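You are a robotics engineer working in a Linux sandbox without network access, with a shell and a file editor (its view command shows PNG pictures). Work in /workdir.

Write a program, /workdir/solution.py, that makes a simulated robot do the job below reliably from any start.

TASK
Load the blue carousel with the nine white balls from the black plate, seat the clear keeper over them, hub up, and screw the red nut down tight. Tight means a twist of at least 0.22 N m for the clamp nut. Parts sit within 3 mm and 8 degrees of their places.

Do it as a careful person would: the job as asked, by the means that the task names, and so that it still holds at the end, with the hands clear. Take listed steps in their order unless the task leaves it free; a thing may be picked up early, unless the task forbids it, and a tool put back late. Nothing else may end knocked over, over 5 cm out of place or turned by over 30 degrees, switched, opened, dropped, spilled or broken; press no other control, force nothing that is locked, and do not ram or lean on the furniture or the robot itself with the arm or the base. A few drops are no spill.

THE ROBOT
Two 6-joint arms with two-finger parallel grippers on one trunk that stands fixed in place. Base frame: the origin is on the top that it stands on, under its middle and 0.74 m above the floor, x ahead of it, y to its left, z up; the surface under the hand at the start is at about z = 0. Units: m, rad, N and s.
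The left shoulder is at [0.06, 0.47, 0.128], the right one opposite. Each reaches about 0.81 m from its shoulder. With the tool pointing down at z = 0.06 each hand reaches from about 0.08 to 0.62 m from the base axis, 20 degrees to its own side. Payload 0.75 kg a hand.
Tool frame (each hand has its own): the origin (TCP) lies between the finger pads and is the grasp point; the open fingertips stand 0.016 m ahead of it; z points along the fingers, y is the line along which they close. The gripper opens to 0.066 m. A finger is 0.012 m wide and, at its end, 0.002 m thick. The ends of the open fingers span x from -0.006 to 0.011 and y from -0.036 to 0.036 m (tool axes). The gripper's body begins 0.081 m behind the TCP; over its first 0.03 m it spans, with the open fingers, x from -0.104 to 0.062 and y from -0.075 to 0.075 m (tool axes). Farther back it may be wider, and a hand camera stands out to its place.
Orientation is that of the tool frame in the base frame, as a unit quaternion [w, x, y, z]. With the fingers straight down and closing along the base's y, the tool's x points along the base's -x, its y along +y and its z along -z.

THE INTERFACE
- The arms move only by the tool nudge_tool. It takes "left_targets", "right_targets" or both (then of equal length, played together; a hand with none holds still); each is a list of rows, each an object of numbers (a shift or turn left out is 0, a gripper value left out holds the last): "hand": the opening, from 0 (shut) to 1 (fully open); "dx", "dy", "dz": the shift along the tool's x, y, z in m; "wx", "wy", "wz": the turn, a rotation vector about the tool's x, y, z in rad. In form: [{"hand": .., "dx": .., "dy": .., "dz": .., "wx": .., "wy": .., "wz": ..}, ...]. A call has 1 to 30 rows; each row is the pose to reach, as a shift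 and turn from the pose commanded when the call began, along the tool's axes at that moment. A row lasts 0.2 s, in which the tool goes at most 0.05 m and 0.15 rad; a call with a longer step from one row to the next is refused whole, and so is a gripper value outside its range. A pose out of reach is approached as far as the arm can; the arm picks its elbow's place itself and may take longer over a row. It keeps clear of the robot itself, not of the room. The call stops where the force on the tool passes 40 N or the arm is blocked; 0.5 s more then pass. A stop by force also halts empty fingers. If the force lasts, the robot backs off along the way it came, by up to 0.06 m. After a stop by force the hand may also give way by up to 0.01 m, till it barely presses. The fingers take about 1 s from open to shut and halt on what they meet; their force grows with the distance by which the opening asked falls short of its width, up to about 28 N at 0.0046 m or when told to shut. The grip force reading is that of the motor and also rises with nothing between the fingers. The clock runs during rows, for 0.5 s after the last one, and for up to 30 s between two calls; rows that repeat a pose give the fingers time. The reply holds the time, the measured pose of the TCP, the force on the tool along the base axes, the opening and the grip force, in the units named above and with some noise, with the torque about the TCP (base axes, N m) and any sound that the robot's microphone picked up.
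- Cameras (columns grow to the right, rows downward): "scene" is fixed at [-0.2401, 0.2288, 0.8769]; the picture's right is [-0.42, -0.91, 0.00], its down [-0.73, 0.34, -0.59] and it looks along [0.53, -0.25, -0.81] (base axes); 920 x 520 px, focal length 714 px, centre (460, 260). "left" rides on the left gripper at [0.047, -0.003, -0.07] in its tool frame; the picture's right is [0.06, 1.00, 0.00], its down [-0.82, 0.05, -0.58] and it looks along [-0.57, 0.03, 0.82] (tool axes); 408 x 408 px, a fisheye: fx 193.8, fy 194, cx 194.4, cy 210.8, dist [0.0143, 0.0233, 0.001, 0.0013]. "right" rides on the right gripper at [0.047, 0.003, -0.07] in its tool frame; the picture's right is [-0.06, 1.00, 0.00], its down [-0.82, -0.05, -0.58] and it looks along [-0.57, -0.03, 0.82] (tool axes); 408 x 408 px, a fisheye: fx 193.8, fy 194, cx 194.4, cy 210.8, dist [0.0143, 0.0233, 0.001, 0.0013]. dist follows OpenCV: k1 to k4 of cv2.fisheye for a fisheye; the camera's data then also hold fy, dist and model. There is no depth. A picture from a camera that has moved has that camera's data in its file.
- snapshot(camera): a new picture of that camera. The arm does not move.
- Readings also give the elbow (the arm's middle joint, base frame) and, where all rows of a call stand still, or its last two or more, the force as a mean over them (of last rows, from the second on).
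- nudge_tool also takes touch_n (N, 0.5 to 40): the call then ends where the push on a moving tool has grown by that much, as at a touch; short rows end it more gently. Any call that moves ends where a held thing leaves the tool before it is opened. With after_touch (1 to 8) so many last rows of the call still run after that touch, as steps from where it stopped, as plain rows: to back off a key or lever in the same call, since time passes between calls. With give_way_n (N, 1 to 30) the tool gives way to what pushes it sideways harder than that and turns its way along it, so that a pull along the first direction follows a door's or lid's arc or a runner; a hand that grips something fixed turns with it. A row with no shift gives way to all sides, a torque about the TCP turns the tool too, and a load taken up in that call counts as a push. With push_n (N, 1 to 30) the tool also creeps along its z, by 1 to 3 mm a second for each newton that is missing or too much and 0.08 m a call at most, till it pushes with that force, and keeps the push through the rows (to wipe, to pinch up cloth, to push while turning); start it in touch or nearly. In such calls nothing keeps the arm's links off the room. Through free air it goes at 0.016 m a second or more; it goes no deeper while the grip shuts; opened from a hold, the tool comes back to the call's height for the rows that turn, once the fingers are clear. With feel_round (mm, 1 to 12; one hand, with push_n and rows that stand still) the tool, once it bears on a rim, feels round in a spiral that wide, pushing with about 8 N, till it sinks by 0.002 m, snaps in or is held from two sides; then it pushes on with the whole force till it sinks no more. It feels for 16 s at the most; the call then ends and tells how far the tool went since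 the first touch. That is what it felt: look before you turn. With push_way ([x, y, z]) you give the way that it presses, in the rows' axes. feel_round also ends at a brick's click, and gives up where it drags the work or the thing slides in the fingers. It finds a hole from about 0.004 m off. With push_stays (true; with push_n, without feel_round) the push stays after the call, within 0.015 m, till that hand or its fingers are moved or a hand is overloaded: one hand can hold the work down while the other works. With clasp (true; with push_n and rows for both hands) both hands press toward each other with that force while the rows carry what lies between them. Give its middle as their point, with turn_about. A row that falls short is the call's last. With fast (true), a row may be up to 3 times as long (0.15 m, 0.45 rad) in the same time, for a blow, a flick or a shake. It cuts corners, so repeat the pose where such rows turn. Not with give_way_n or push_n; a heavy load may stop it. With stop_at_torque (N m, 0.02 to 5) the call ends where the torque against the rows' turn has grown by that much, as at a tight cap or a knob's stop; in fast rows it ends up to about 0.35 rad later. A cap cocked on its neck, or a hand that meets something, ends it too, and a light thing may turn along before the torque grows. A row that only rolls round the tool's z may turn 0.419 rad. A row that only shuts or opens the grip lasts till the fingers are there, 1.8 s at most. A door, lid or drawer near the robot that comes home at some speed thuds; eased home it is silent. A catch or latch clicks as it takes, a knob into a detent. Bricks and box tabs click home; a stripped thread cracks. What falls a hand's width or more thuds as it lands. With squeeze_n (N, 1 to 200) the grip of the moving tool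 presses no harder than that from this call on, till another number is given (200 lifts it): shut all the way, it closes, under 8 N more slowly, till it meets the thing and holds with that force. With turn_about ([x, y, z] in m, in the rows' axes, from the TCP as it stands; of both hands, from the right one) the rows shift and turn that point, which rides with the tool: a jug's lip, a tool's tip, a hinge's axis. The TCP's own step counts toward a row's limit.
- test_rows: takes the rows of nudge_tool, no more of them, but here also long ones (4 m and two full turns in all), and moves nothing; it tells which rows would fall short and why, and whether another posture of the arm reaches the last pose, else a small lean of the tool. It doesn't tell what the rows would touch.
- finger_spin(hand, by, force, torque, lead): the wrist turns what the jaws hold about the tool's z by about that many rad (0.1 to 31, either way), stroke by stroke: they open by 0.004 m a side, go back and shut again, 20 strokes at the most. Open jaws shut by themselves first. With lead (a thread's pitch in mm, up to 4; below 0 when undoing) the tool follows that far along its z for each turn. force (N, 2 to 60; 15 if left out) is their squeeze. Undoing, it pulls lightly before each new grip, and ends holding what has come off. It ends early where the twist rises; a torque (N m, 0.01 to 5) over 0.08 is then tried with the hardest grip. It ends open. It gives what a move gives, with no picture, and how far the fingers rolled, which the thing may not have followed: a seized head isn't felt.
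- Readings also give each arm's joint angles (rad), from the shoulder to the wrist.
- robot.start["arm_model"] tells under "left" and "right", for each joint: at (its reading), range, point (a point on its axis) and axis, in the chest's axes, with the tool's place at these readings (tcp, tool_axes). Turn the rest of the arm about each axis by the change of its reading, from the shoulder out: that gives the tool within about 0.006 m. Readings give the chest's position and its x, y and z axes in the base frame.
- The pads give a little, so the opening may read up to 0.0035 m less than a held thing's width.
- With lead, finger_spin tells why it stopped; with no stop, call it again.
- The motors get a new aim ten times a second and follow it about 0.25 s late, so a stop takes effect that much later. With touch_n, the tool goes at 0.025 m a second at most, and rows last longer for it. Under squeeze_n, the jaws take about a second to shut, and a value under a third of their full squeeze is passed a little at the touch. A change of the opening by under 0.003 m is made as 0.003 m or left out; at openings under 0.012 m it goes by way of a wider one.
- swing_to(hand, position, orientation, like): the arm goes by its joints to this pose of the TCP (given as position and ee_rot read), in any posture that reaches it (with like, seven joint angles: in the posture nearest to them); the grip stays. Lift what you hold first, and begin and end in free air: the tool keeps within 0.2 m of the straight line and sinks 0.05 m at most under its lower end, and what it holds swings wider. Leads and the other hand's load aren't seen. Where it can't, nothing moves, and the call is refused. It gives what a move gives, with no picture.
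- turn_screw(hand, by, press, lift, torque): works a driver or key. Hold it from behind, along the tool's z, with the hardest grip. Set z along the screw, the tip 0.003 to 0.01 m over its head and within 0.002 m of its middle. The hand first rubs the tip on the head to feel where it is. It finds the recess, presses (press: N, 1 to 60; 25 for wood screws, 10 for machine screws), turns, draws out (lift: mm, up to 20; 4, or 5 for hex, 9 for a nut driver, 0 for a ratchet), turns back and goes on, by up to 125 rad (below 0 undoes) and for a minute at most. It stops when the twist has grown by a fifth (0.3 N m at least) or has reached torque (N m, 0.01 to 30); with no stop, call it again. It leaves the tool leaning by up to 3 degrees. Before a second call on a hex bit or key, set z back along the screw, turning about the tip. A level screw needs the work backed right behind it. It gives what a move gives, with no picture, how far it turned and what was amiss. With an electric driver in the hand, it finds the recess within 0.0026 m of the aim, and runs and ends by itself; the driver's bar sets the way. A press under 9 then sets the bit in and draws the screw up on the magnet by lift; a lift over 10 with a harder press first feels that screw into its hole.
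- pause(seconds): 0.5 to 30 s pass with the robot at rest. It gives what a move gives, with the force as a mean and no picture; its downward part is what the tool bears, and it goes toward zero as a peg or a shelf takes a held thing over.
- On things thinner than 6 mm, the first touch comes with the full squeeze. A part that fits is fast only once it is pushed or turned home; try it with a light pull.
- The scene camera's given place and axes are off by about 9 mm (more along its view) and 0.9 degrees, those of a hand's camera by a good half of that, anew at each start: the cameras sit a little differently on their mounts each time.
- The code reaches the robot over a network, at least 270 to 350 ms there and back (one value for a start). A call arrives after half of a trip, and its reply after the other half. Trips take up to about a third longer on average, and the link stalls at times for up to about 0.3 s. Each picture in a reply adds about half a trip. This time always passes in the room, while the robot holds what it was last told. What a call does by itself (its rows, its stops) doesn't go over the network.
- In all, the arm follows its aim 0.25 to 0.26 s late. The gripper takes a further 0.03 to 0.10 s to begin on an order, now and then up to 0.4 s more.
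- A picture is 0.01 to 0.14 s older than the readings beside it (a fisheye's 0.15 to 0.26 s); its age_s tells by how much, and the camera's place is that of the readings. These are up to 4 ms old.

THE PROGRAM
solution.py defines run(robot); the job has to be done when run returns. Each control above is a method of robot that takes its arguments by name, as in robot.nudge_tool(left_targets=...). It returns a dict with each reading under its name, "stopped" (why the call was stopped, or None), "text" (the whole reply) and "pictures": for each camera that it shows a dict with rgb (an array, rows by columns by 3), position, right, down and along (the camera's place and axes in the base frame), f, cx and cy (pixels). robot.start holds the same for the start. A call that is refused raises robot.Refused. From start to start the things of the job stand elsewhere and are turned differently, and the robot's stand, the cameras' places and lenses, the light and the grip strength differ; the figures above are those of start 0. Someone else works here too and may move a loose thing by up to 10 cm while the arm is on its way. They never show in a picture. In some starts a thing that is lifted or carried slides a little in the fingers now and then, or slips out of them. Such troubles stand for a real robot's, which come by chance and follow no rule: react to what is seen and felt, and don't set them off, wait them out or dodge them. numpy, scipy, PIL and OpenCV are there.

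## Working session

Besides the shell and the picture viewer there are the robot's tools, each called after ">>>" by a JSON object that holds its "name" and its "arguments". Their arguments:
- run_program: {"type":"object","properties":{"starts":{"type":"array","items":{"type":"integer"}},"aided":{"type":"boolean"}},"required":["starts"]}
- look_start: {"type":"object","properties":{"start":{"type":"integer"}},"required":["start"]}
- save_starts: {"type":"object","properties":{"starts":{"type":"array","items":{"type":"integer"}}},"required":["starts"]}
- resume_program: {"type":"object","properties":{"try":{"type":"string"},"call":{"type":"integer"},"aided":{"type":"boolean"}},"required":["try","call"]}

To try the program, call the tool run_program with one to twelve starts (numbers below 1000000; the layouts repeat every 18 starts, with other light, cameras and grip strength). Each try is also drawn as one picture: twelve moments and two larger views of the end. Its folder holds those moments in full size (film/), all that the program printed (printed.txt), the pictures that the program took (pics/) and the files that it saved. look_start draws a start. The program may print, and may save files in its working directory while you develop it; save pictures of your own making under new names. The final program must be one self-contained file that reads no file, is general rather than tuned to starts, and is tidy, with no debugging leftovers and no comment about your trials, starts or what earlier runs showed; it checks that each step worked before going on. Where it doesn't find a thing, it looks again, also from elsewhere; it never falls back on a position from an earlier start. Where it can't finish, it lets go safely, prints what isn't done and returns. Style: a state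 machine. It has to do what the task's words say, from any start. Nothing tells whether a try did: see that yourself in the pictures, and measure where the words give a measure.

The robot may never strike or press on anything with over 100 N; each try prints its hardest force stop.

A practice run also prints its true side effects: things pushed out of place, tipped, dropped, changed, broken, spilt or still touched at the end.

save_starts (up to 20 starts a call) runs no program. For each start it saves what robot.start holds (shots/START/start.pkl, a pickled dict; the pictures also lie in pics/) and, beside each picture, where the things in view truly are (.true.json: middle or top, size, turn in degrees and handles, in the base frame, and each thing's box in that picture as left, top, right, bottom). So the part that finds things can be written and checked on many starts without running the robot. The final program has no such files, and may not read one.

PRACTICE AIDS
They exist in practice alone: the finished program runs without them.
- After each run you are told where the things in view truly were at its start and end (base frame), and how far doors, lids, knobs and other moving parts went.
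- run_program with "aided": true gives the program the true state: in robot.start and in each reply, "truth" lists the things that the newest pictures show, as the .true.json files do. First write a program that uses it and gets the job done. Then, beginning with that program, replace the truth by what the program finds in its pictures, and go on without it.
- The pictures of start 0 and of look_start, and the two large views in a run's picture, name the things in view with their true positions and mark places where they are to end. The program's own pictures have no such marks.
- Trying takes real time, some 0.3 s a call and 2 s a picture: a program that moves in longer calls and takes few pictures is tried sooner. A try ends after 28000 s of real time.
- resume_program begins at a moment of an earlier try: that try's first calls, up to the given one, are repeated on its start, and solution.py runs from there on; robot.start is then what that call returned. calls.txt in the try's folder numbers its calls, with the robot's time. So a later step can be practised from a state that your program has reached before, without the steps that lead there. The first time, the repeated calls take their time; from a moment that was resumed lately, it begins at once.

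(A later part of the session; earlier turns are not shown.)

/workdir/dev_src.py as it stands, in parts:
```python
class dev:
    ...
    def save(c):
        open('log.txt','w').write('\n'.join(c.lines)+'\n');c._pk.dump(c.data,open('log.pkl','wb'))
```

```bash
cd /workdir && cp final_027.py solution.py && cat runs/029_start407/printed.txt; grep -n "def run_down" -A62 solution.py; grep -n "def nut_stances" -A22 solution.py; grep -n "PART_HOLD\b" solution.py | head; sed -n 975,1010p solution.py
```

```text
left [1.054, 0.661, 0.0, 1.056, 0.017, 1.424, 2.152] [-0.008, -0.523, 0.852, 0.0] ([169.0, -90.0], None)
empty-1 q -0.094 lag 0.014 T [-0.23 -0.14 -0.02] F [-1.8  3.3 -1.1] p [0.3186, 0.0091, 0.0848] w 0.0461 0.1  
empty-1 q -0.175 lag 0.015 T [-0.27 -0.08 -0.  ] F [-1.8  3.7 -1.2] p [0.3184, 0.009, 0.0848] w 0.0461 0.0  
empty-1 q -0.255 lag 0.015 T [ 0.02 -0.02 -0.02] F [ 2.7 -4.8  1. ] p [0.3187, 0.009, 0.0841] w 0.0461 0.2  
empty+1 q -0.180 lag 0.020 T [ 0.28  0.08 -0.02] F [ 3.8 -6.9  1.4] p [0.3182, 0.0091, 0.0833] w 0.0461 0.1  
empty+1 q -0.105 lag 0.025 T [-0.09  0.03  0.02] F [-1.4  3.2 -0.8] p [0.3186, 0.0089, 0.0839] w 0.0461 0.0  
empty+1 q -0.026 lag 0.026 T [0.2  0.19 0.03] F [ 0.2 -0.8  1.5] p [0.3186, 0.0089, 0.0845] w 0.0461 0.0  
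on q 0.073 lag 0.027 T [0.19 0.1  0.11] F [ 0.2 -1.   3. ] p [0.3186, 0.0086, 0.0858] w 0.0322 21.8 ([164.0, -90.0], None) 
on q 0.166 lag 0.034 T [0.19 0.22 0.13] F [ 0.6 -0.6  3.5] p [0.3187, 0.0083, 0.0857] w 0.0321 22.1 ([160.0, -90.0], None) 
on q 0.264 lag 0.036 T [0.28 0.23 0.19] F [ 3.  -5.1  1.7] p [0.3186, 0.0081, 0.0859] w 0.032 22.2 ([155.0, -90.0], None) 
on q 0.360 lag 0.040 T [-0.36 -0.33  0.26] F [-3.4  5.4 -0.2] p [0.3187, 0.008, 0.0858] w 0.0321 21.9 ([150.0, -90.0], None) 
on q 0.461 lag 0.039 T [0.15 0.01 0.28] F [ 2.  -5.1  0.5] p [0.3183, 0.0072, 0.0861] w 0.0322 22.1 ([147.0, -90.0], None) 
on q 0.559 lag 0.041 T [-0.54 -0.2   0.32] F [-4.1  5.7 -0.4] p [0.3174, 0.0069, 0.0861] w 0.0322 21.7 ([145.0, -90.0], None) 
on q 0.661 lag 0.039 T [-0.21 -0.2   0.25] F [-2.4  1.7  0.3] p [0.316, 0.0064, 0.0859] w 0.0328 22.1 ([144.0, -90.0], None) 
on q 0.773 lag 0.027 T [0.16 0.1  0.12] F [ 2.  -6.4  4.1] p [0.3143, 0.0058, 0.0859] w 0.0322 21.7 ([144.0, -90.0], None) 
on q 0.862 lag 0.038 T [0.38 0.12 0.18] F [ 2.7 -7.6  4. ] p [0.3126, 0.006, 0.0856] w 0.0319 21.9 ([144.0, -90.0], None) 
on q 0.958 lag 0.042 T [-0.41 -0.03  0.26] F [-5.7  6.4 -0.1] p [0.3112, 0.006, 0.0858] w 0.0319 22.0 ([143.0, -90.0], None) 
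on q 1.073 lag 0.027 T [0.53 0.23 0.14] F [ 0.  -4.3  7. ] p [0.3095, 0.0065, 0.0857] w 0.0308 22.3 ([143.0, -90.0], None) 
on q 1.175 lag 0.025 T [-0.03 -0.03  0.11] F [-7.3  8.2  2.9] p [0.3079, 0.0073, 0.0858] w 0.0294 22.0 ([143.0, -90.0], None) 
on q 1.267 lag 0.033 T [0.21 0.15 0.22] F [-4.   1.4  6.2] p [0.3074, 0.0081, 0.0857] w 0.0285 22.6 ([143.0, -90.0], None) 
off q 1.237 lag 0.013 T [-0.28 -0.13 -0.04] F [-11.7  16.4   0.3] p [0.3071, 0.0077, 0.0857] w 0.0282 21.0 ([143.0, -90.0], None) 
off q 1.189 lag 0.011 T [-0.34 -0.15 -0.06] F [-11.6  16.6   0. ] p [0.3063, 0.0072, 0.0858] w 0.0279 21.7 ([144.0, -90.0], None) 
off q 1.136 lag 0.014 T [-0.32 -0.13 -0.09] F [-10.6  14.5   0.2] p [0.3061, 0.0066, 0.0856] w 0.0278 22.2 ([145.0, -90.0], None) 
off q 1.091 lag 0.009 T [-0.11 -0.06 -0.11] F [-8.6  9.9  0.5] p [0.3058, 0.0061, 0.0856] w 0.0276 22.4 ([146.0, -90.0], None) 
off q 1.030 lag 0.020 T [0.1  0.   0.04] F [-7.2  4.7  2.9] p [0.2998, 0.0023, 0.0857] w 0.0 16.0 ([147.0, -90.0], None) 
off q 1.030 lag -0.030 T [-0.24 -0.14  0.01] F [-2.4  4.2 -0.9] p [0.2997, 0.0023, 0.0861] w 0.0 15.2 ([147.0, -90.0], None) stopped in row 1 (left hand): the held thing left the tool; the commanded pose is now the measured one
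off q 0.981 lag -0.031 T [-0.25 -0.13 -0.  ] F [-2.3  4.3 -1.4] p [0.3002, 0.0025, 0.0862] w 0.0 16.0 ([147.0, -90.0], None) 
off q 0.929 lag -0.029 T [-0.15 -0.07 -0.01] F [-3.8  7.1 -1.5] p [0.2994, 0.002, 0.0863] w 0.0 15.6 ([147.0, -90.0], None) 
off q 0.883 lag -0.033 T [-0.26 -0.14 -0.02] F [-1.9  3.5 -1.8] p [0.2996, 0.002, 0.0866] w 0.0 14.5 ([147.0, -90.0], None) 
off q 0.836 lag -0.036 T [ 0.13  0.18 -0.01] F [ 3.6 -7.8  0.6] p [0.2983, 0.0024, 0.0842] w 0.0 14.8 ([147.0, -90.0], None) 
1217:    def run_down(self):
1218-        """Turn the nut clockwise, stroke by stroke, until it resists."""
1219-        arm = self.arm
1220-        yaw = arm.chain.bearing(self.nut) / 3 + STROKE / 2
1221-        arm.open_to(NUT_OPENING)
1222-        for stroke in range(MOST_STROKES - self.strokes):
1223-            self.strokes += 1
1224-            if stroke % 3 == 0:
1225-                self.straddle_nut(yaw, 0.0)
1226-            arm.gripping = True
1227-            stopped = arm.work_hand(0.0, np.linspace(0, STROKE, 17)[1:], stop_at_torque=0.12)
1228-            if not arm.holding(2 * NUT_R):
1229-                raise Trouble("the fingers lost the nut")
1230-            if stopped:
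1231-                arm.open_to(NUT_OPENING)
1232-                return self.tighten
1233-            arm.gripping = False
1234-            if arm.work_hand(NUT_OPENING, -np.linspace(0, STROKE, 9)[1:]):
1235-                raise Trouble("the hand cannot turn back")
1236-        print("run_down: the nut turns without getting tight")
1237-        return None
1238-
1239-    def tighten(self):
1240-        """Turn the nut on in small steps until it bears the wanted twist or takes the carousel along.
1241-
1242-        Pads that slip on the nut catch hold again further on, so a stall alone is no reason to stop.
1243-        """
1244-        arm = self.arm
1245-        self.straddle_nut(max(arm.stance[3], arm.chain.bearing(self.nut) - 1.7), PART_HOLD[0])
1246-        if self.nut[2] > BOSS_Z + HUB_Z + 0.003:
1247-            raise Trouble("the nut sticks before it is down")
1248-        if not arm.grip(2 * NUT_R):
1249-            raise Trouble("the fingers missed the nut")
1250-        twists, stalled = [0.0], False
1251-        while len(twists) <= 12 and max(twists) < TWIST_WANTED:
1252-            roll = 0.1 if stalled else np.clip(TWIST_WANTED - twists[-1], 0.05, 0.1)
1253-            if arm.work_hand(rolls=[roll / 3, 2 * roll / 3, roll]):
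1254-                raise Trouble("the tightening was stopped")
1255-            twists.append(arm.twist())
1256-            stalled = len(twists) > 4 and max(twists[-3:]) < max(twists[:-3]) + 0.01
1257-            if stalled and (max(twists) <= TWIST_FREE or self.carousel_has_turned()):
1258-                break
1259-        arm.open_to(NUT_OPENING)
1260-        if max(twists) <= TWIST_FREE:
1261-            return self.run_down
1262-        if max(twists) < TWIST_ENOUGH:
1263-            raise Trouble(f"the twist only reached {max(twists):.2f} N m")
1264-        self.tight = True
1265-        print(f"The nut bore a twist of {max(twists):.2f} N m.")
1266-        return self.check_nut
1267-
1268-    # -- looking
1269-
1270-    def overviews(self):
1271-        """Views of the whole table, each with the doubt about it: the fixed camera's, then the hands'."""
1272-        for _ in range(2):
1273-            picture = self.robot.snapshot(camera="scene")["pictures"]["scene"]
1274-            view = View(picture, balance=self.scene_balance)
1275-            yield view, FIXED
1276-            self.withdraw()
1277-        for arm in self.working_arm_first() if self.load is None else ():
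1278-            self.switch_to(arm)
1279-            for x, y in ((0.17, 0.24), (0.36, 0.14), (0.44, 0.40)):
1547:    def nut_stances(self, yaw, nut, ahead=0.0):
1548-        return holds(nut + NUT.grip_z * UP, [ahead, 0, PART_HOLD[2]], [yaw])
1549-
1550-    def straddle_nut(self, yaw, ahead):
1551-        """Put the open fingers round the nut on the stud, with its axis this far along the tool's x."""
1552-        arm = self.arm
1553-        for _ in range(3):
1554-            goal = self.nut_stances(yaw, self.nut, ahead)[0]
1555-            if np.linalg.norm((arm.stance - goal)[:3]) > 0.015:
1556-                arm.travel(goal)
1557-            elif np.linalg.norm((arm.stance - goal)[3:]) > 0.05:
1558-                arm.go(goal)
1559-            nut = find_again(arm.look(), Pose(self.nut), nut_outline, FINE)
1560-            if nut is None:
1561-                raise Trouble("the nut is not where it was")
1562-            self.nut = nut.p
1563-            goal = self.nut_stances(yaw, self.nut, ahead)[0]
1564-            miss = arm.stance - goal
1565-            if np.hypot(*miss[:2]) < 0.0012 and abs(miss[2]) < 0.0012:
1566-                return
1567-            if arm.reach(goal, 0.001, 0.0012):
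1568-                return
1569-
984:PART_HOLD = np.array([0.002, 0.0, 0.012])   # where the fingers meet the hub's or the nut's axis
1079:        stances = holds(before.p + (BOSS_Z - 0.012) * UP, PART_HOLD, pitches=LONG_PITCHES)
1245:        self.straddle_nut(max(arm.stance[3], arm.chain.bearing(self.nut) - 1.7), PART_HOLD[0])
1422:        leaning = max(arm.best(holds(top, PART_HOLD, pitches=PITCHES))[0] for arm in self.arms)
1423:        upright = min(arm.best(holds(top, PART_HOLD))[0] for arm in self.arms)
1477:            stances = holds(pose @ (part.grip_z * UP), PART_HOLD, pitches=[pitch])
1479:            on_stud = holds(self.carousel.p + (STUD_Z + part.grip_z - 0.015) * UP, PART_HOLD, pitches=[pitch])
1548:        return holds(nut + NUT.grip_z * UP, [ahead, 0, PART_HOLD[2]], [yaw])
            return None
        self.offsets = x[:6]
        self.mount, carousel = unpack(x)
        return carousel


# ---------------------------------------------------------------- the job

BALL_HOLD = np.array([0.002, 0.0, 0.007])   # where a held ball's middle lies in the tool's frame
PART_HOLD = np.array([0.002, 0.0, 0.012])   # where the fingers meet the hub's or the nut's axis
ON_STUD = 0.007                             # a nut this near to the stud's axis is on it
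ENGAGED_Z = STUD_Z - 0.006                  # a part that has sunk this low has the stud in its bore
STROKE, MOST_STROKES = 3.2, 40              # the wrist's turn in one stroke on the nut; strokes in all
PICK_OPENING, POCKET_OPENING, PART_OPENING, NUT_OPENING = 0.060, 0.053, 0.052, 0.046
PITCHES = (-0.3, -0.15, 0.0, 0.15, 0.3)
LONG_PITCHES = PITCHES + (0.45, 0.6, 0.75)

# Twists as the wrist reads them, with its own friction: they leave a margin over the 0.22 N m asked for.
TWIST_FREE, TWIST_ENOUGH, TWIST_WANTED = 0.15, 0.33, 0.42

# What the hand has to clear, as radius and top of drums round the stud. An endless one is the table.
OPEN_DRUMS = [(STUD_R, STUD_Z), (BOSS_R, BOSS_Z), (np.inf, 0.0)]
COVERED_DRUMS = [(STUD_R, STUD_Z), (HUB_R, BOSS_Z + HUB_Z), (KEEPER_R + 0.002, BOSS_Z + 0.005)]

# The views for an arm's calibration: yaw, pitch, roll, and the carousel's place in the tool's frame.
SURVEY_STANCES = ((1.05, 0.0, 0.0, (-0.03, 0, 0.20)), (1.7, 0.0, 0.2, (-0.02, 0, 0.145)),
                  (0.9, 0.3, 0.0, (-0.08, 0, 0.19)), (-0.3, 0.1, -0.2, (-0.02, 0, 0.145)))


class Part:
    """A thing to carry. For the keeper and the nut: how high up they are held, and sit on the stud."""

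    def __init__(self, name, outline, radius, grip_z=0.0, rest_z=0.0):
        self.name, self.outline, self.radius = name, outline, radius
        self.grip_z, self.rest_z = grip_z, rest_z
```

```bash
cd /workdir && cat > m.py <<'E'
import sys,glob
from PIL import Image, ImageDraw
fs=sys.argv[2:]
n=len(fs);c=min(n,5);r=(n+c-1)//c
W=Image.new('RGB',(c*400,r*300))
for i,f in enumerate(fs):
    im=Image.open(f).convert('RGB').crop((100,90,300,240)).resize((400,300),Image.LANCZOS)
    ImageDraw.Draw(im).text((5,5),f.split('/')[1][4:]+' '+f.split('/')[-1],fill='yellow')
    W.paste(im,((i%c)*400,(i//c)*300))
W.save(sys.argv[1])
E
d=runs/027_start407/pics; python3 m.py m407.png $d/{201,209,214,223,227,233,277,283,289}_left.png; ls runs/029_start407/pics | tail -50 | tr '\n' ' '
```

```text
235_left.json 235_left.png 236_left.json 236_left.png 291_left.json 291_left.png 299_left.json 299_left.png 307_left.json 307_left.png 315_left.json 315_left.png 324_left.json 324_left.png 332_left.json 332_left.png 340_left.json 340_left.png 349_left.json 349_left.png 357_left.json 357_left.png 365_left.json 365_left.png 373_left.json 373_left.png 382_left.json 382_left.png 390_left.json 390_left.png 398_left.json 398_left.png 406_left.json 406_left.png 415_left.json 415_left.png 423_left.json 423_left.png 431_left.json 431_left.png 439_left.json 439_left.png 448_left.json 448_left.png 456_left.json 456_left.png 464_left.json 464_left.png 472_left.json 472_left.png 
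```

View /workdir/m407.png

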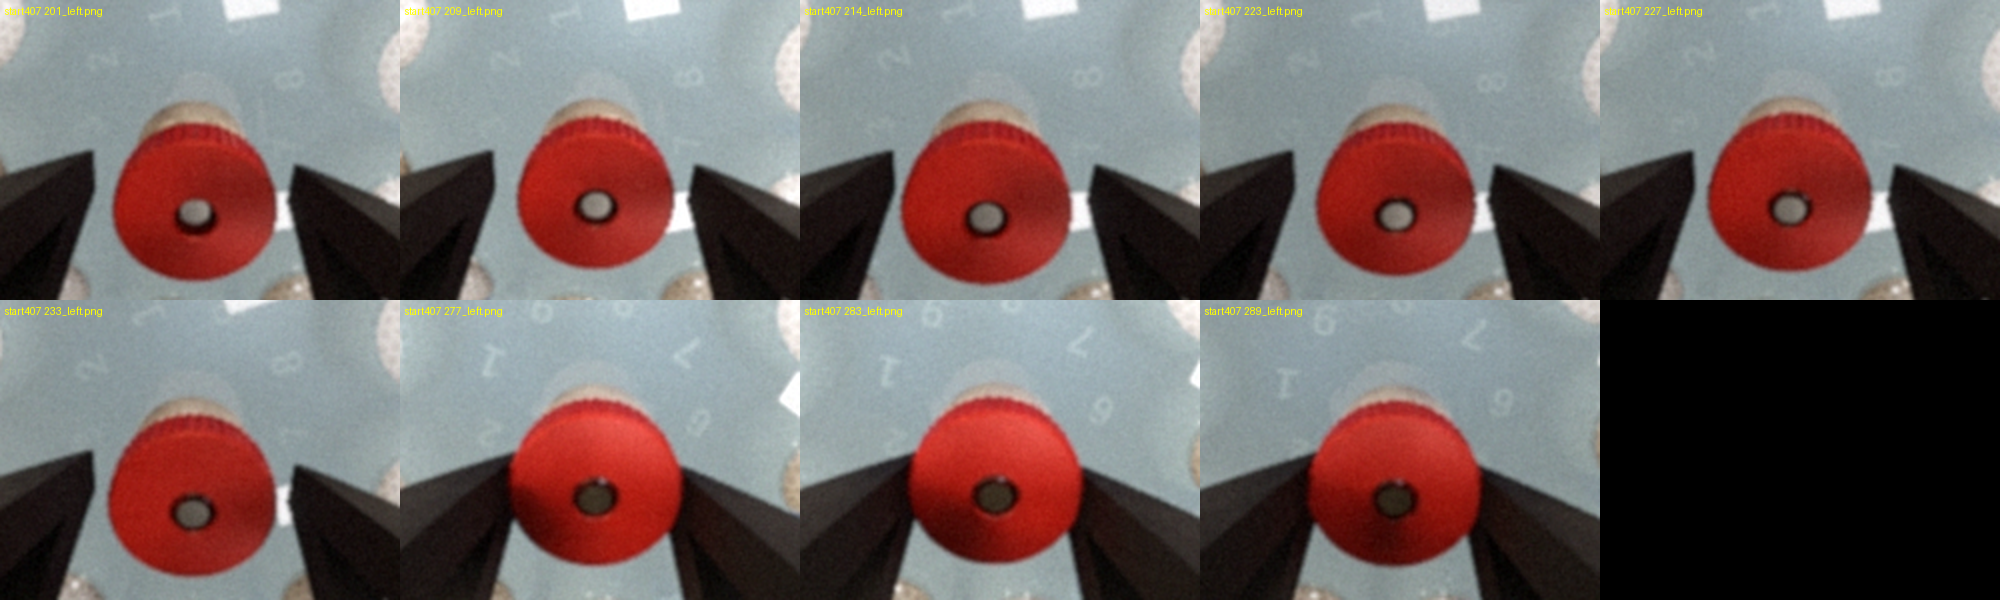

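```bash
cd /workdir && sed -n 1010,1217p solution.py
```

```text
BALL = Part("ball", ball_outline, BALL_R)
KEEPER = Part("keeper", keeper_outline, HUB_R, 0.0105, BOSS_Z)
NUT = Part("nut", nut_outline, NUT_R, 0.008, STUD_Z - 0.010)


class Job:
    """A state machine. Each state is a method that returns the next state, or None at the end."""

    def __init__(self, robot):
        self.robot = robot
        self.arms = [Arm(robot, "left"), Arm(robot, "right")]
        self.scene_balance = colour_balance(robot.start["pictures"]["scene"])
        self.sighted = None              # the carousel's pose as last seen
        self.carousel = None             # the same, set level
        self.sighted_in = None           # the view that showed it
        self.first_place = None          # where it stood at the start
        self.filled = np.zeros(9, bool)  # pockets that hold a ball
        self.loose = []                  # balls that are not in a pocket
        self.pocket = None               # where the ball in hand is to go
        self.load = None                 # the part in hand
        self.source = None               # the stance in which it was taken
        self.held = None                 # its pose in the tool's frame
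        self.nut = None                  # where the nut stands on the stud
        self.keeper_on = self.nut_on = self.tight = False
        self.searches = self.strokes = 0

    def run(self):
        """Step through the states; after a trouble, go back to the last check and look again."""
        state = checkpoint = self.survey
        troubles = collections.Counter()
        for _ in range(300):
            if state in (self.check_pockets, self.check_keeper, self.check_nut):
                checkpoint = state
            try:
                state = state()
            except (Trouble, np.linalg.LinAlgError) as trouble:
                print(f"{state.__name__}: {trouble}")
                self.let_go()
                progress = (self.filled.sum(), self.keeper_on, self.nut_on)
                troubles[progress] += 1
                state = checkpoint if troubles[progress] < 7 else None
            if state is None:
                break
        self.let_go()
        self.withdraw()
        self.report()

    # -- states

    def survey(self):
        """Get a first rough idea of where the carousel and the balls are."""
        self.note_balls(self.search_carousel(), 0.03)
        self.first_place = self.carousel.p
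        return self.check_pockets

    def check_pockets(self):
        """See from above which pockets are filled."""
        self.use(self.arm)
        self.note_balls(self.view_carousel(), 0.012)
        if flat_distance(self.carousel.p, self.first_place) > 0.04 and not self.within_reach():
            return self.slide_carousel
        return self.check_keeper if self.filled.all() else self.fetch_ball

    def slide_carousel(self):
        """Someone has pushed the carousel out of easy reach: draw it back by its boss."""
        before, shift = self.carousel, 0.85 * (self.first_place - self.carousel.p) * [1, 1, 0]
        stances = holds(before.p + (BOSS_Z - 0.012) * UP, PART_HOLD, pitches=LONG_PITCHES)
        crowded = crowding(stances, PART_OPENING, self.balls(), before.p, OPEN_DRUMS[:1])
        arm = min(self.arms, key=lambda arm: arm.best(stances, crowded)[0] + EASY * (arm is not self.arm))
        if arm is not self.arm:
            self.use(arm)
            return self.check_pockets
        goal = arm.best(stances, crowded)[1]
        arm.open_to(PART_OPENING)
        arm.travel(goal)
        arm.descend(goal)
        if not arm.grip(2 * BOSS_R):
            raise Trouble("the fingers missed the carousel's boss")
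        there = goal + np.r_[shift, 0, 0, 0]
        arm.go(raised(goal, goal[2] + 0.006), raised(there, goal[2] + 0.006), there, step=0.008)
        arm.open_to(PART_OPENING)
        self.carousel = before.shifted(shift)
        self.view_carousel()
        if flat_distance(self.carousel.p, before.p) < 0.015:
            raise Trouble("the carousel does not slide")
        return self.check_pockets

    def fetch_ball(self):
        """Choose a ball and a pocket for it, look at the ball closely, and take it."""
        move = self.next_move()
        if move is None:
            return self.search_balls
        arm, ball, self.pocket = move
        if arm is not self.arm:
            self.use(arm)
            return self.check_pockets
        for _ in range(3):
            opening = POCKET_OPENING if self.pocket_of(ball) is not None else PICK_OPENING
            arm.travel(self.ball_stance(arm, ball, self.balls(), opening)[1])
            arm.open_to(opening)
            expected, ball = ball, self.ball_near(arm.look(), ball)
            if ball is None:
                return self.fetch_ball
            if flat_distance(ball, expected) < 0.025:
                break
        cost, goal = self.ball_stance(arm, ball, self.balls(), opening, arm.stance[3])
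        if cost > LAST_RESORT:
            return self.fetch_ball
        arm.descend(goal)
        self.forget_ball(ball)
        self.take_hold(BALL)
        return self.seat_ball

    def seat_ball(self):
        """Look at the chosen pocket and lower the ball into it."""
        arm = self.arm
        for _ in range(4):
            seat, before = self.seats()[self.pocket], self.carousel
            arm.travel(self.ball_stance(arm, seat, self.balls(), POCKET_OPENING)[1])
            view, hold = self.look_past_ball()
            if self.sight_carousel(view) and self.stayed(before) and not self.filled[self.pocket]:
                break
            self.view_carousel(lambda: self.look_past_ball()[0])
            pockets = self.pockets_for(arm, LAST_RESORT)
            if not pockets:
                raise Trouble("no empty pocket is within reach")
            self.pocket = self.pocket if self.pocket in pockets else pockets[0]
        else:
            raise Trouble("the pocket cannot be made out")
        seat = self.seats()[self.pocket]
        goal = self.ball_stance(arm, seat, self.balls(), POCKET_OPENING, arm.stance[3])[1]
        goal[:3] = seat - tool_at(goal).R @ hold
        arm.descend(goal)
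        miss = arm.pose @ hold - seat
        if np.hypot(*miss[:2]) > 0.004 or miss[2] > 0.003:
            arm.reach(goal, 0.004, 0.003, 2)
        self.release(POCKET_OPENING)
        self.filled[self.pocket] = True
        return self.check_pockets if self.filled.all() else self.fetch_ball

    def search_balls(self):
        """No known ball is left for the empty pockets: look all over the table."""
        self.searches += 1
        if self.searches > 4:
            return None
        self.loose = []
        for view, _ in self.overviews():
            self.note_balls(view, 0.03)
            if self.next_move():
                break
        return self.check_pockets

    def check_keeper(self):
        """See that the keeper sits level on the boss; if not, take it up again."""
        if not self.keeper_on:
            return self.fetch_keeper
        self.view_carousel()
        if not self.keeper_on:
            return self.check_pockets
        if self.sighted.p[2] < 0.004 and self.sighted.tilt < 0.04:
            return self.check_nut
        self.pick_part(KEEPER, self.sighted.shifted(BOSS_Z * UP))
        return self.seat_keeper

    def fetch_keeper(self):
        """Take the keeper by its hub."""
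        self.pick_part(KEEPER, self.approach(KEEPER, find_keeper))
        return self.seat_keeper

    def seat_keeper(self):
        """Lower the keeper over the stud, with its holes over the balls."""
        self.keeper_on = False
        self.put_on_stud(lambda: self.carousel.yaw + SECTOR * np.arange(9))
        self.keeper_on = True
        return self.check_keeper

    def check_nut(self):
        """See that the nut is on the stud and the keeper under it."""
        if not self.nut_on:
            return self.fetch_nut
        over_stud = self.nut_stances(0.0, self.carousel.p + NUT.rest_z * UP)
        self.use(min(self.arms, key=lambda arm: arm.strain(over_stud)[0] + 5 * (arm is not self.arm)))
        nut = self.sight_nut(self.view_carousel(), FINE)
        if nut is None or flat_distance(nut.p, self.carousel.p) > ON_STUD or not self.keeper_on:
            self.nut_on = self.tight = False
            return self.check_keeper
        self.nut = nut.p
        return None if self.tight else self.run_down

    def fetch_nut(self):
        """Take the nut by its rim."""
        pose = self.approach(NUT, self.sight_nut)
        self.nut_on = flat_distance(pose.p, self.carousel.p) < ON_STUD
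        if self.nut_on:
            return self.check_nut
        self.pick_part(NUT, pose)
        return self.start_nut

    def start_nut(self):
        """Set the nut on the stud."""
        self.put_on_stud(lambda: np.arange(24) * np.pi / 12)
        self.nut_on = True
        return self.check_nut

    def run_down(self):
```

```bash
cd /workdir && sed -n 1495,1649p solution.py; cat build.py; ls src; cat probe_head.py
```

```text
    def look_past_part(self):
        """A view with the part in hand masked; brings that part's pose in the hand up to date."""
        arm, part = self.arm, self.load
        view = arm.look()
        spread = [0.1 if part is KEEPER else 0.02] * 3 + [0.01] * 3
        pose = find_again(view, arm.pose @ self.held, part.outline, spread)
        if pose is None or not arm.holding(2 * part.radius):
            raise Trouble(f"the {part.name} is no longer well held")
        self.held = arm.pose.inverse() @ pose
        view.hide_sphere(pose @ (0.01 * UP), 1.25 * part.radius)
        return view

    def on_axis(self, height, yaws):
        """The best stance that holds the part in hand upright on the stud's axis at this height."""
        arm = self.arm
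        boss = self.carousel.p + BOSS_Z * UP
        tools = [Pose.upright(boss, yaw) @ self.held.inverse() @ FLIP for yaw in yaws]
        stances = np.array([stance(tool.p, tool.yaw, tool.lean) for tool in tools])
        near = flat_distance(arm.pose.p, self.carousel.p) < 0.03
        goal = arm.best(stances, 30 * near * (stances[:, 3] - arm.stance[3]) ** 2)[1]
        return raised(goal, goal[2] + height - BOSS_Z)

    def put_on_stud(self, yaws):
        """Bring the part in hand over the stud, lower it as far as it slides, and let go."""
        arm, part = self.arm, self.load

        def height():
            return (arm.pose @ self.held).p[2] - self.carousel.p[2]

        def over_stud():
            return flat_distance((arm.pose @ self.held).p, self.carousel.p) < STUD_R

        for _ in range(6):
            before = self.carousel
            arm.travel(self.on_axis(STUD_Z + 0.018, yaws()))
            if not self.sight_carousel(self.look_past_part()):
                self.search_carousel()
                continue
            if not self.stayed(before):
                continue
            arm.reach(self.on_axis(STUD_Z + 0.006, yaws()), 0.0008, 0.002)
            arm.go(self.on_axis(ENGAGED_Z - 0.003, yaws()), step=0.005, may_stop=True)
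            self.sight_carousel(self.look_past_part())
            if over_stud() and height() > ENGAGED_Z:
                arm.nudge([{}] * 3, push_n=5, feel_round=3)
                self.sight_carousel(self.look_past_part())
            if over_stud() and height() < ENGAGED_Z:
                if height() > part.rest_z + 0.004:
                    arm.go(self.on_axis(part.rest_z - 0.001, yaws()), step=0.006, may_stop=True)
                return self.release(PART_OPENING)
        raise Trouble(f"the {part.name} does not go onto the stud")

    def nut_stances(self, yaw, nut, ahead=0.0):
        return holds(nut + NUT.grip_z * UP, [ahead, 0, PART_HOLD[2]], [yaw])

    def straddle_nut(self, yaw, ahead):
        """Put the open fingers round the nut on the stud, with its axis this far along the tool's x."""
        arm = self.arm
        for _ in range(3):
            goal = self.nut_stances(yaw, self.nut, ahead)[0]
            if np.linalg.norm((arm.stance - goal)[:3]) > 0.015:
                arm.travel(goal)
            elif np.linalg.norm((arm.stance - goal)[3:]) > 0.05:
                arm.go(goal)
            nut = find_again(arm.look(), Pose(self.nut), nut_outline, FINE)
            if nut is None:
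                raise Trouble("the nut is not where it was")
            self.nut = nut.p
            goal = self.nut_stances(yaw, self.nut, ahead)[0]
            miss = arm.stance - goal
            if np.hypot(*miss[:2]) < 0.0012 and abs(miss[2]) < 0.0012:
                return
            if arm.reach(goal, 0.001, 0.0012):
                return

    # -- the hands

    def working_arm_first(self):
        return sorted(self.arms, key=lambda arm: arm is not self.arm)

    def switch_to(self, arm):
        for other in self.arms:
            if other is not arm:
                other.park()
        self.arm = arm

    def use(self, arm):
        """Make an arm the working one, and calibrate it if that has not been done."""
        self.switch_to(arm)
        arm.calibrated = arm.calibrated or self.calibrate(arm)
        if not arm.calibrated:
            arm.offsets = np.zeros(6)
            self.search_carousel()
            raise Trouble(f"the {arm.side} hand's views of the carousel are unclear or disagree")

    def calibrate(self, arm):
        """Measure the carousel from several stances; tells whether the arm could be calibrated on it."""
        arm.open_to(FULL_OPENING)
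        mount, sightings, rough = None, [], self.carousel.p * [1, 1, 0]
        for turn, pitch, roll, hold in SURVEY_STANCES:
            arm.travel(holds(self.carousel.p * [1, 1, 0], hold, [arm.chain.sense * turn], [pitch], [roll])[0])
            view = arm.look()
            if mount is None:
                mount = find_mount(arm.picture, arm.nominal_mount, arm.opening)
                arm.mount = mount or arm.nominal_mount
                view = arm.view()
            if mount and self.sight_carousel(view, ROUGH):
                sightings.append((arm.q, view.pose.inverse() @ self.sighted))
                pose = arm.calibrate(sightings, mount, Pose.upright(rough, self.sighted.yaw))
                if pose is None:
                    return False
                self.note_carousel(pose)
        return len(sightings) >= 3

    def take_hold(self, part):
        if not self.arm.grip(2 * part.radius):
            raise Trouble(f"the fingers missed the {part.name}")
        self.load, self.source = part, self.arm.stance

    def release(self, opening):
        if not self.arm.holding(2 * self.load.radius):
            raise Trouble(f"the {self.load.name} has slipped out")
        self.arm.open_to(opening)
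        self.load = None

    def let_go(self):
        """Put back what the hand still holds, and open it."""
        arm, part, self.load = self.arm, self.load, None
        try:
            if part and arm.holding(2 * part.radius):
                arm.travel(self.source)
                arm.descend(self.source)
        except Trouble as trouble:
            print(f"let_go: {trouble}")
        if arm.gripping:
            arm.work_hand(POCKET_OPENING)
            arm.gripping = False

    def withdraw(self):
        for arm in self.working_arm_first():
            try:
                arm.park()
            except Trouble as trouble:
                print(f"withdraw: {trouble}")

    def report(self):
        steps = {f"{np.sum(~self.filled)} of the balls are not loaded": self.filled.all(),
                 "the keeper is not seated": self.keeper_on,
                 "the nut is not tight": self.tight}
        missing = [text for text, done in steps.items() if not done]
        print("Not done: " + "; ".join(missing) + "." if missing else "Done.")


def run(robot):
    Job(robot).run()
import sys,glob,re
def build(extra=None,final=False,out='solution.py',parts=None):
    files=sorted(glob.glob('src/*.py')) if parts is None else [f for f in sorted(glob.glob('src/*.py')) if f[4] in parts]
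    s=''.join(open(f).read() for f in files)
    if final: s=''.join(l for l in s.splitlines(True) if not l.rstrip().endswith('#DEV'))
    else: s=s.replace('import dev  #DEV\n',open('dev_src.py').read())
    if extra: s+='\n\n'+open(extra).read()
    open(out,'w').write(s);compile(s,out,'exec')
if __name__=='__main__':
    a=sys.argv[1:]
    if a==['final']: build(final=True)
    else: build(a[0] if a else None); build(out='lib.py')
a_base.py
b_view.py
c_parts.py
d_arm.py
e_job.py
import numpy as np, pickle, time
from scipy.spatial.transform import Rotation as Rot
LOG=[]
def R_of(q): return Rot.from_quat([q[1],q[2],q[3],q[0]]).as_matrix()
DOWN=np.diag([-1.,1,-1])
def down(yaw,tilt=(0,0)): return Rot.from_rotvec([tilt[0],tilt[1],0]).as_matrix()@Rot.from_euler('z',yaw).as_matrix()@DOWN
class Arm:
    def __init__(s,robot,side):
        s.r=robot;s.side=side
        s.p=np.array(robot.start[side+'_position']);s.R=R_of(robot.start[side+'_ee_rot'])
    def go(s,p,R,hand=None,step=0.04,hold=1,**kw):
        d=s.R.T@(np.array(p)-s.p);w=Rot.from_matrix(s.R.T@R).as_rotvec()
        n=max(1,int(np.ceil(max(np.linalg.norm(d)/step,np.linalg.norm(w)/0.13))))
        rows=[]
        for i in list(range(1,n+1))+[n]*hold:
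            a=i/n
            r=dict(zip(('dx','dy','dz','wx','wy','wz'),map(float,np.r_[d*a,w*a])))
            if hand is not None:r['hand']=hand
            rows.append(r)
        o=s.r.nudge_tool(**{s.side+'_targets':rows},**kw)
        s.p=np.array(p,float);s.R=R;s.o=o
        LOG.append(dict(kind='move',side=s.side,p=s.p,R=s.R,o=o))
        print('CMD',s.side,s.p.round(4),'err',(np.array(o[s.side+'_position'])-s.p).round(4),np.degrees(Rot.from_matrix(R_of(o[s.side+'_ee_rot'])@R.T).as_rotvec()).round(2),'F',o[s.side+'_contact_force'],'t',o['time_s'],o['stopped'],[l for l in o['text'].split('\n') if 'short' in l or 'sound' in l])
        return o
    def snap(s,tag):
        o=s.r.snapshot(camera=s.side)
        LOG.append(dict(kind='snap',side=s.side,tag=tag,pic=o['pictures'][s.side],o=s.o,p=s.p,R=s.R))
```

```bash
cd /workdir && cat dev_src.py; grep -n "#DEV" src/*.py; tail -40 runs/022_start107/solution.py; for d in runs/022_* runs/020* runs/021*; do echo $d; cat $d/printed.txt | cut -c1-150 | tail -32; done
```

```text
class dev:
    import pickle as _pk, os as _os
    lines=[];data=[];shown=[];last=None;views=0;keep=True
    @classmethod
    def log(c,*a):
        with np.printoptions(precision=4,suppress=True,linewidth=200):
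            s=' '.join(f'{x:.4f}' if isinstance(x,float) else str(x) for x in a)
        c.lines.append(s)
    @classmethod
    def note(c,**k): c.data.append(k)
    @classmethod
    def show(c,view,pose,outline,text):
        rows=outline(pose.inverse()@view.pose.p);px=view.pixels(pose@rows[:,:3])
        if not hasattr(view,'marks'): view.marks=[]
        if not text.startswith('ball'): c.log('      fit',text)
        view.marks.append((px[view.sees(px)].astype(np.float32),text))
    @classmethod
    def view(c,view,picture,name,**k):
        if not hasattr(view,'marks'): view.marks=[]
        view.number=c.views;c.views+=1
        pic=dict(picture);pic['rgb']=cv2.imencode('.png',pic['rgb'])[1]
        c.data.append(dict(kind='view',n=view.number,name=name,pic=pic,pose=(view.pose.p,view.pose.R),marks=view.marks,usable=cv2.imencode('.png',view.usable.astype(np.uint8))[1],**k))
        c.log('   view',view.number,name)
    ncall=0
    @classmethod
    def call(c,arm,control,arguments):
        r=arm.reply
        a={k:(len(v) if k.endswith('targets') else v) for k,v in arguments.items() if k not in ('position','orientation','like','hand')}
        c.log(f"  #{c.ncall} t={r['time_s']} {arm.side[0]} {control}",a,'at',arm.stance,'w',arm.opening,'g',arm.reading('grasp_force'),'q3',round(arm.q[2],2),'F',arm.reading('contact_force'),'Tz',arm.reading('wrist_torque')[2],'STOP '+str(r['stopped']) if r['stopped'] else '',{k:v for k,v in r.items() if not k.startswith(('left','right','chest','time_s','text','stopped','pictures','truth'))} or '')
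        if control!='swing_to' and (control!='nudge_tool' or len(a)>1 or r['stopped']): c.log('     text:',' | '.join(l for l in r['text'].splitlines() if not l.startswith(('left_','right_','chest','time_s'))))
        if 'truth' in r:
            for t in r['truth']:
                if t['name']!='sample ball':
                    v=(t['centre'],t['yaw'],t['tilt']);o=c.truth.get(t['name'])
                    if o is None or np.abs(np.subtract(o[0],v[0])).max()>0.0015 or abs(o[2]-v[2])>1: c.log('     TRUTH',t['name'],v);c.truth[t['name']]=v
    truth={}
    @classmethod
    def yaws(c,robot,arm):
        t={x['name']:x for x in robot.snapshot(camera=arm.side).get('truth',[])}
        c.log('yaws',*[t.get(n,{}).get('yaw') for n in ('clamp nut','scan carousel')])
    @classmethod
    def guard(c,f,robot):
        for name in ('nudge_tool','snapshot','swing_to','pause','test_rows'):
            def wrapped(_f=getattr(robot,name),**k):
                c.ncall+=1;return _f(**k)
            try: setattr(robot,name,wrapped)
            except Exception as e: c.log('nowrap',e)
        try: f()
        except Exception:
            import traceback;c.log(traceback.format_exc());print(traceback.format_exc()[-700:])
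        finally: c.save()
    @classmethod
    def save(c):
        open('log.txt','w').write('\n'.join(c.lines)+'\n');c._pk.dump(c.data,open('log.pkl','wb'))
src/a_base.py:15:import dev  #DEV
src/c_parts.py:109:        dev.show(view, pose, outline_at(pose), f"{'covered' if covered else 'carousel'} {share:.2f} {hits} {pose.p[2]:.4f}")  #DEV
src/c_parts.py:135:        dev.show(view, pose, keeper_outline, f"keeper {share:.2f} {hits} {pose.p[2]:.4f}")  #DEV
src/c_parts.py:152:        dev.show(view, pose, nut_outline, f"nut {share:.2f} {hits}")  #DEV
src/c_parts.py:165:    dev.show(view, pose, ball_outline, f"ball {share:.2f} {hits} {white:.2f} {pose.p[2]:.4f}")  #DEV
src/c_parts.py:183:    dev.show(view, pose or expected, outline, f"again {share:.2f}")  #DEV
src/c_parts.py:246:    dev.show(view, fingers, outline, f"fingers {share:.2f}")  #DEV
src/d_arm.py:167:        dev.view(view, self.picture, self.side, balance=self.balance, tool=(self.pose.p, self.pose.R), opening=self.opening, q=self.q, offsets=self.offsets)  #DEV
src/d_arm.py:215:        dev.call(self, control, arguments)  #DEV
src/d_arm.py:304:        dev.note(kind="lag", side=self.side, path=path, drive=drive, aim=aims[-1], q=self.q, lags=self.lags.copy(), load=self.load(self.q))  #DEV
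src/d_arm.py:307:        dev.log("   off", 1000 * (self.stance - stances[-1]))  #DEV
src/d_arm.py:372:        dev.log("   torques", np.array(torques))  #DEV
src/d_arm.py:398:        dev.log("calibration", np.degrees(x[:6]), 1000 * x[6:9], np.degrees(x[9:12]), "norm", np.linalg.norm(x / spread), "misfit", 1000 * np.linalg.norm(disagreement(x), axis=1).max())  #DEV
src/e_job.py:68:            dev.log("STATE", state.__name__, self.arm.side, self.filled.astype(int))  #DEV
src/e_job.py:73:                dev.log("TROUBLE", trouble)  #DEV
src/e_job.py:275:        dev.yaws(self.robot, arm)  #DEV
src/e_job.py:281:            dev.log("twist", twists[-1], arm.q[5], arm.reading("grasp_force"))  #DEV
src/e_job.py:282:            dev.yaws(self.robot, arm)  #DEV
src/e_job.py:302:            dev.view(view, picture, "scene", balance=self.scene_balance)  #DEV
src/e_job.py:315:        dev.log("carousel", pose.p, pose.yaw, pose.lean, self.filled.astype(int))  #DEV
src/e_job.py:348:        dev.log("turned", pose and np.degrees(wrap(pose.yaw - self.carousel.yaw)))  #DEV
src/e_job.py:382:        dev.log("ball hold", 1000 * hold, ball is not None)  #DEV
src/e_job.py:411:        dev.log("loose", len(self.loose), np.round(self.loose, 3).tolist())  #DEV
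src/e_job.py:536:        dev.log("held", 1000 * self.held.p, (FLIP @ self.held).lean, "at", 1000 * (pose.p - self.carousel.p), pose.lean)  #DEV
src/e_job.py:596:            dev.log("nut", self.nut, self.nut - self.carousel.p)  #DEV
src/e_job.py:683:    dev.guard(lambda: Job(robot).run(), robot)  #DEV
src/e_job.py:684:    return  #DEV
        self.load, self.source = part, self.arm.stance

    def release(self, opening):
        if not self.arm.holding(2 * self.load.radius):
            raise Trouble(f"the {self.load.name} has slipped out")
        self.arm.open_to(opening)
        self.load = None

    def let_go(self):
        """Put back what the hand still holds, and open it."""
        arm, part, self.load = self.arm, self.load, None
        try:
            if part and arm.holding(2 * part.radius):
                arm.travel(self.source)
                arm.descend(self.source)
        except Trouble as trouble:
            print(f"let_go: {trouble}")
        if arm.gripping:
            arm.work_hand(POCKET_OPENING)
            arm.gripping = False

    def withdraw(self):
        for arm in self.working_arm_first():
            try:
                arm.park()
            except Trouble as trouble:
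                print(f"withdraw: {trouble}")

    def report(self):
        steps = {f"{np.sum(~self.filled)} of the balls are not loaded": self.filled.all(),
                 "the keeper is not seated": self.keeper_on,
                 "the nut is not tight": self.tight}
        missing = [text for text, done in steps.items() if not done]
        print("Not done: " + "; ".join(missing) + "." if missing else "Done.")


def run(robot):
    dev.guard(lambda: Job(robot).run(), robot)  #DEV
    return  #DEV
    Job(robot).run()
runs/022_start107
The nut bore a twist of 0.38 N m.
Done.
runs/022_start109
The nut bore a twist of 0.37 N m.
Done.
runs/022_start124
The nut bore a twist of 0.39 N m.
Done.
runs/022_start216
The nut bore a twist of 0.36 N m.
Done.
runs/022_start4218
The nut bore a twist of 0.40 N m.
Done.
runs/022_start45
The nut bore a twist of 0.45 N m.
Done.
runs/022_start70220
The nut bore a twist of 0.40 N m.
Done.
runs/020_start70220
right hand at [0.2828, -0.0608, 0.0868]
grip q 2.124 Tz -0.00 [-173.0, -88.0]
0 q 2.115 Tz -0.23 [-171.0, -88.0]
1 q 2.051 Tz -0.21 [-168.0, -88.0]
2 q 1.974 Tz -0.15 [-164.0, -88.0]
3 q 1.911 Tz -0.14 [-161.0, -88.0]
4 q 1.848 Tz -0.11 [-157.0, -88.0]
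5 q 1.784 Tz -0.06 [-154.0, -88.0]
6 q 1.723 Tz -0.10 [-150.0, -88.0]
7 q 1.658 Tz -0.06 [-147.0, -88.0]
8 q 1.597 Tz -0.03 [-143.0, -88.0]
9 q 1.534 Tz -0.02 [-140.0, -88.0]
10 q 1.478 Tz -0.12 [-136.0, -88.0]
11 q 1.414 Tz -0.03 [-133.0, -88.0]
runs/021_start70220
start q 1.702 T [-0.2   0.08  0.01] F [ 1.5  2.9 -0.3] w 0.0329 g 21.4 [0.283, -0.0601, 0.0869] [-161.0, -88.0]
0 q 1.751 T [ 0.05 -0.21  0.24] F [ 0.3 -0.  -0.2] w 0.0329 g 21.4 [0.2829, -0.0602, 0.0869] [-165.0, -88.0]
1 q 1.831 T [ 0.23 -0.36  0.29] F [-2.1 -3.6  0.3] w 0.0329 g 20.7 [0.2828, -0.0603, 0.0869] [-169.0, -88.0]
2 q 1.922 T [-0.15  0.22  0.25] F [1.5 2.  0.1] w 0.0331 g 21.1 [0.2826, -0.0607, 0.0868] [-171.0, -88.0]
3 q 2.021 T [ 0.24 -0.08  0.19] F [-2.6 -4.3  0. ] w 0.033 g 21.2 [0.2821, -0.0605, 0.0868] [-172.0, -88.0]
4 q 2.117 T [0.06 0.02 0.19] F [-1.3 -2.4  0.5] w 0.0327 g 21.3 [0.2818, -0.0605, 0.0867] [-172.0, -88.0]
5 q 2.204 T [-0.25  0.18  0.22] F [0.9 1.6 1.5] w 0.0323 g 21.4 [0.2816, -0.0605, 0.0867] [-173.0, -88.0]
6 q 2.274 T [-0.23  0.28  0.34] F [1.5 3.2 0.8] w 0.0321 g 20.6 [0.2813, -0.06, 0.0867] [-175.0, -88.0]
7 q 2.351 T [ 0.1  -0.32  0.38] F [-1.4 -2.3 -0.5] w 0.0321 g 20.9 [0.2811, -0.0598, 0.0867] [-178.0, -88.0]
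8 q 2.447 T [0.04 0.11 0.32] F [-0.8 -1.1  0. ] w 0.0324 g 21.1 [0.2806, -0.0591, 0.0869] [180.0, -89.0]
9 q 2.536 T [ 0.17 -0.36  0.4 ] F [-2.  -2.5 -0.6] w 0.0325 g 20.9 [0.2805, -0.0587, 0.0869] [179.0, -89.0]
10 q 2.642 T [ 0.41 -0.19  0.29] F [-2.4 -2.7 -0. ] w 0.0329 g 21.1 [0.2806, -0.0581, 0.0869] [177.0, -90.0]
11 q 2.745 T [ 0.18 -0.12  0.24] F [-0.3  1.4 -0. ] w 0.0325 g 21.1 [0.2812, -0.0578, 0.087] [176.0, -90.0]
12 q 2.831 T [ 0.24 -0.08  0.23] F [-0.2  0.4 -0. ] w 0.0321 g 20.6 [0.2817, -0.0579, 0.0871] [175.0, -91.0]
13 q 2.913 T [0.2  0.14 0.33] F [0.9 0.6 0.5] w 0.0318 g 21.0 [0.2824, -0.0578, 0.0871] [174.0, -92.0]
```

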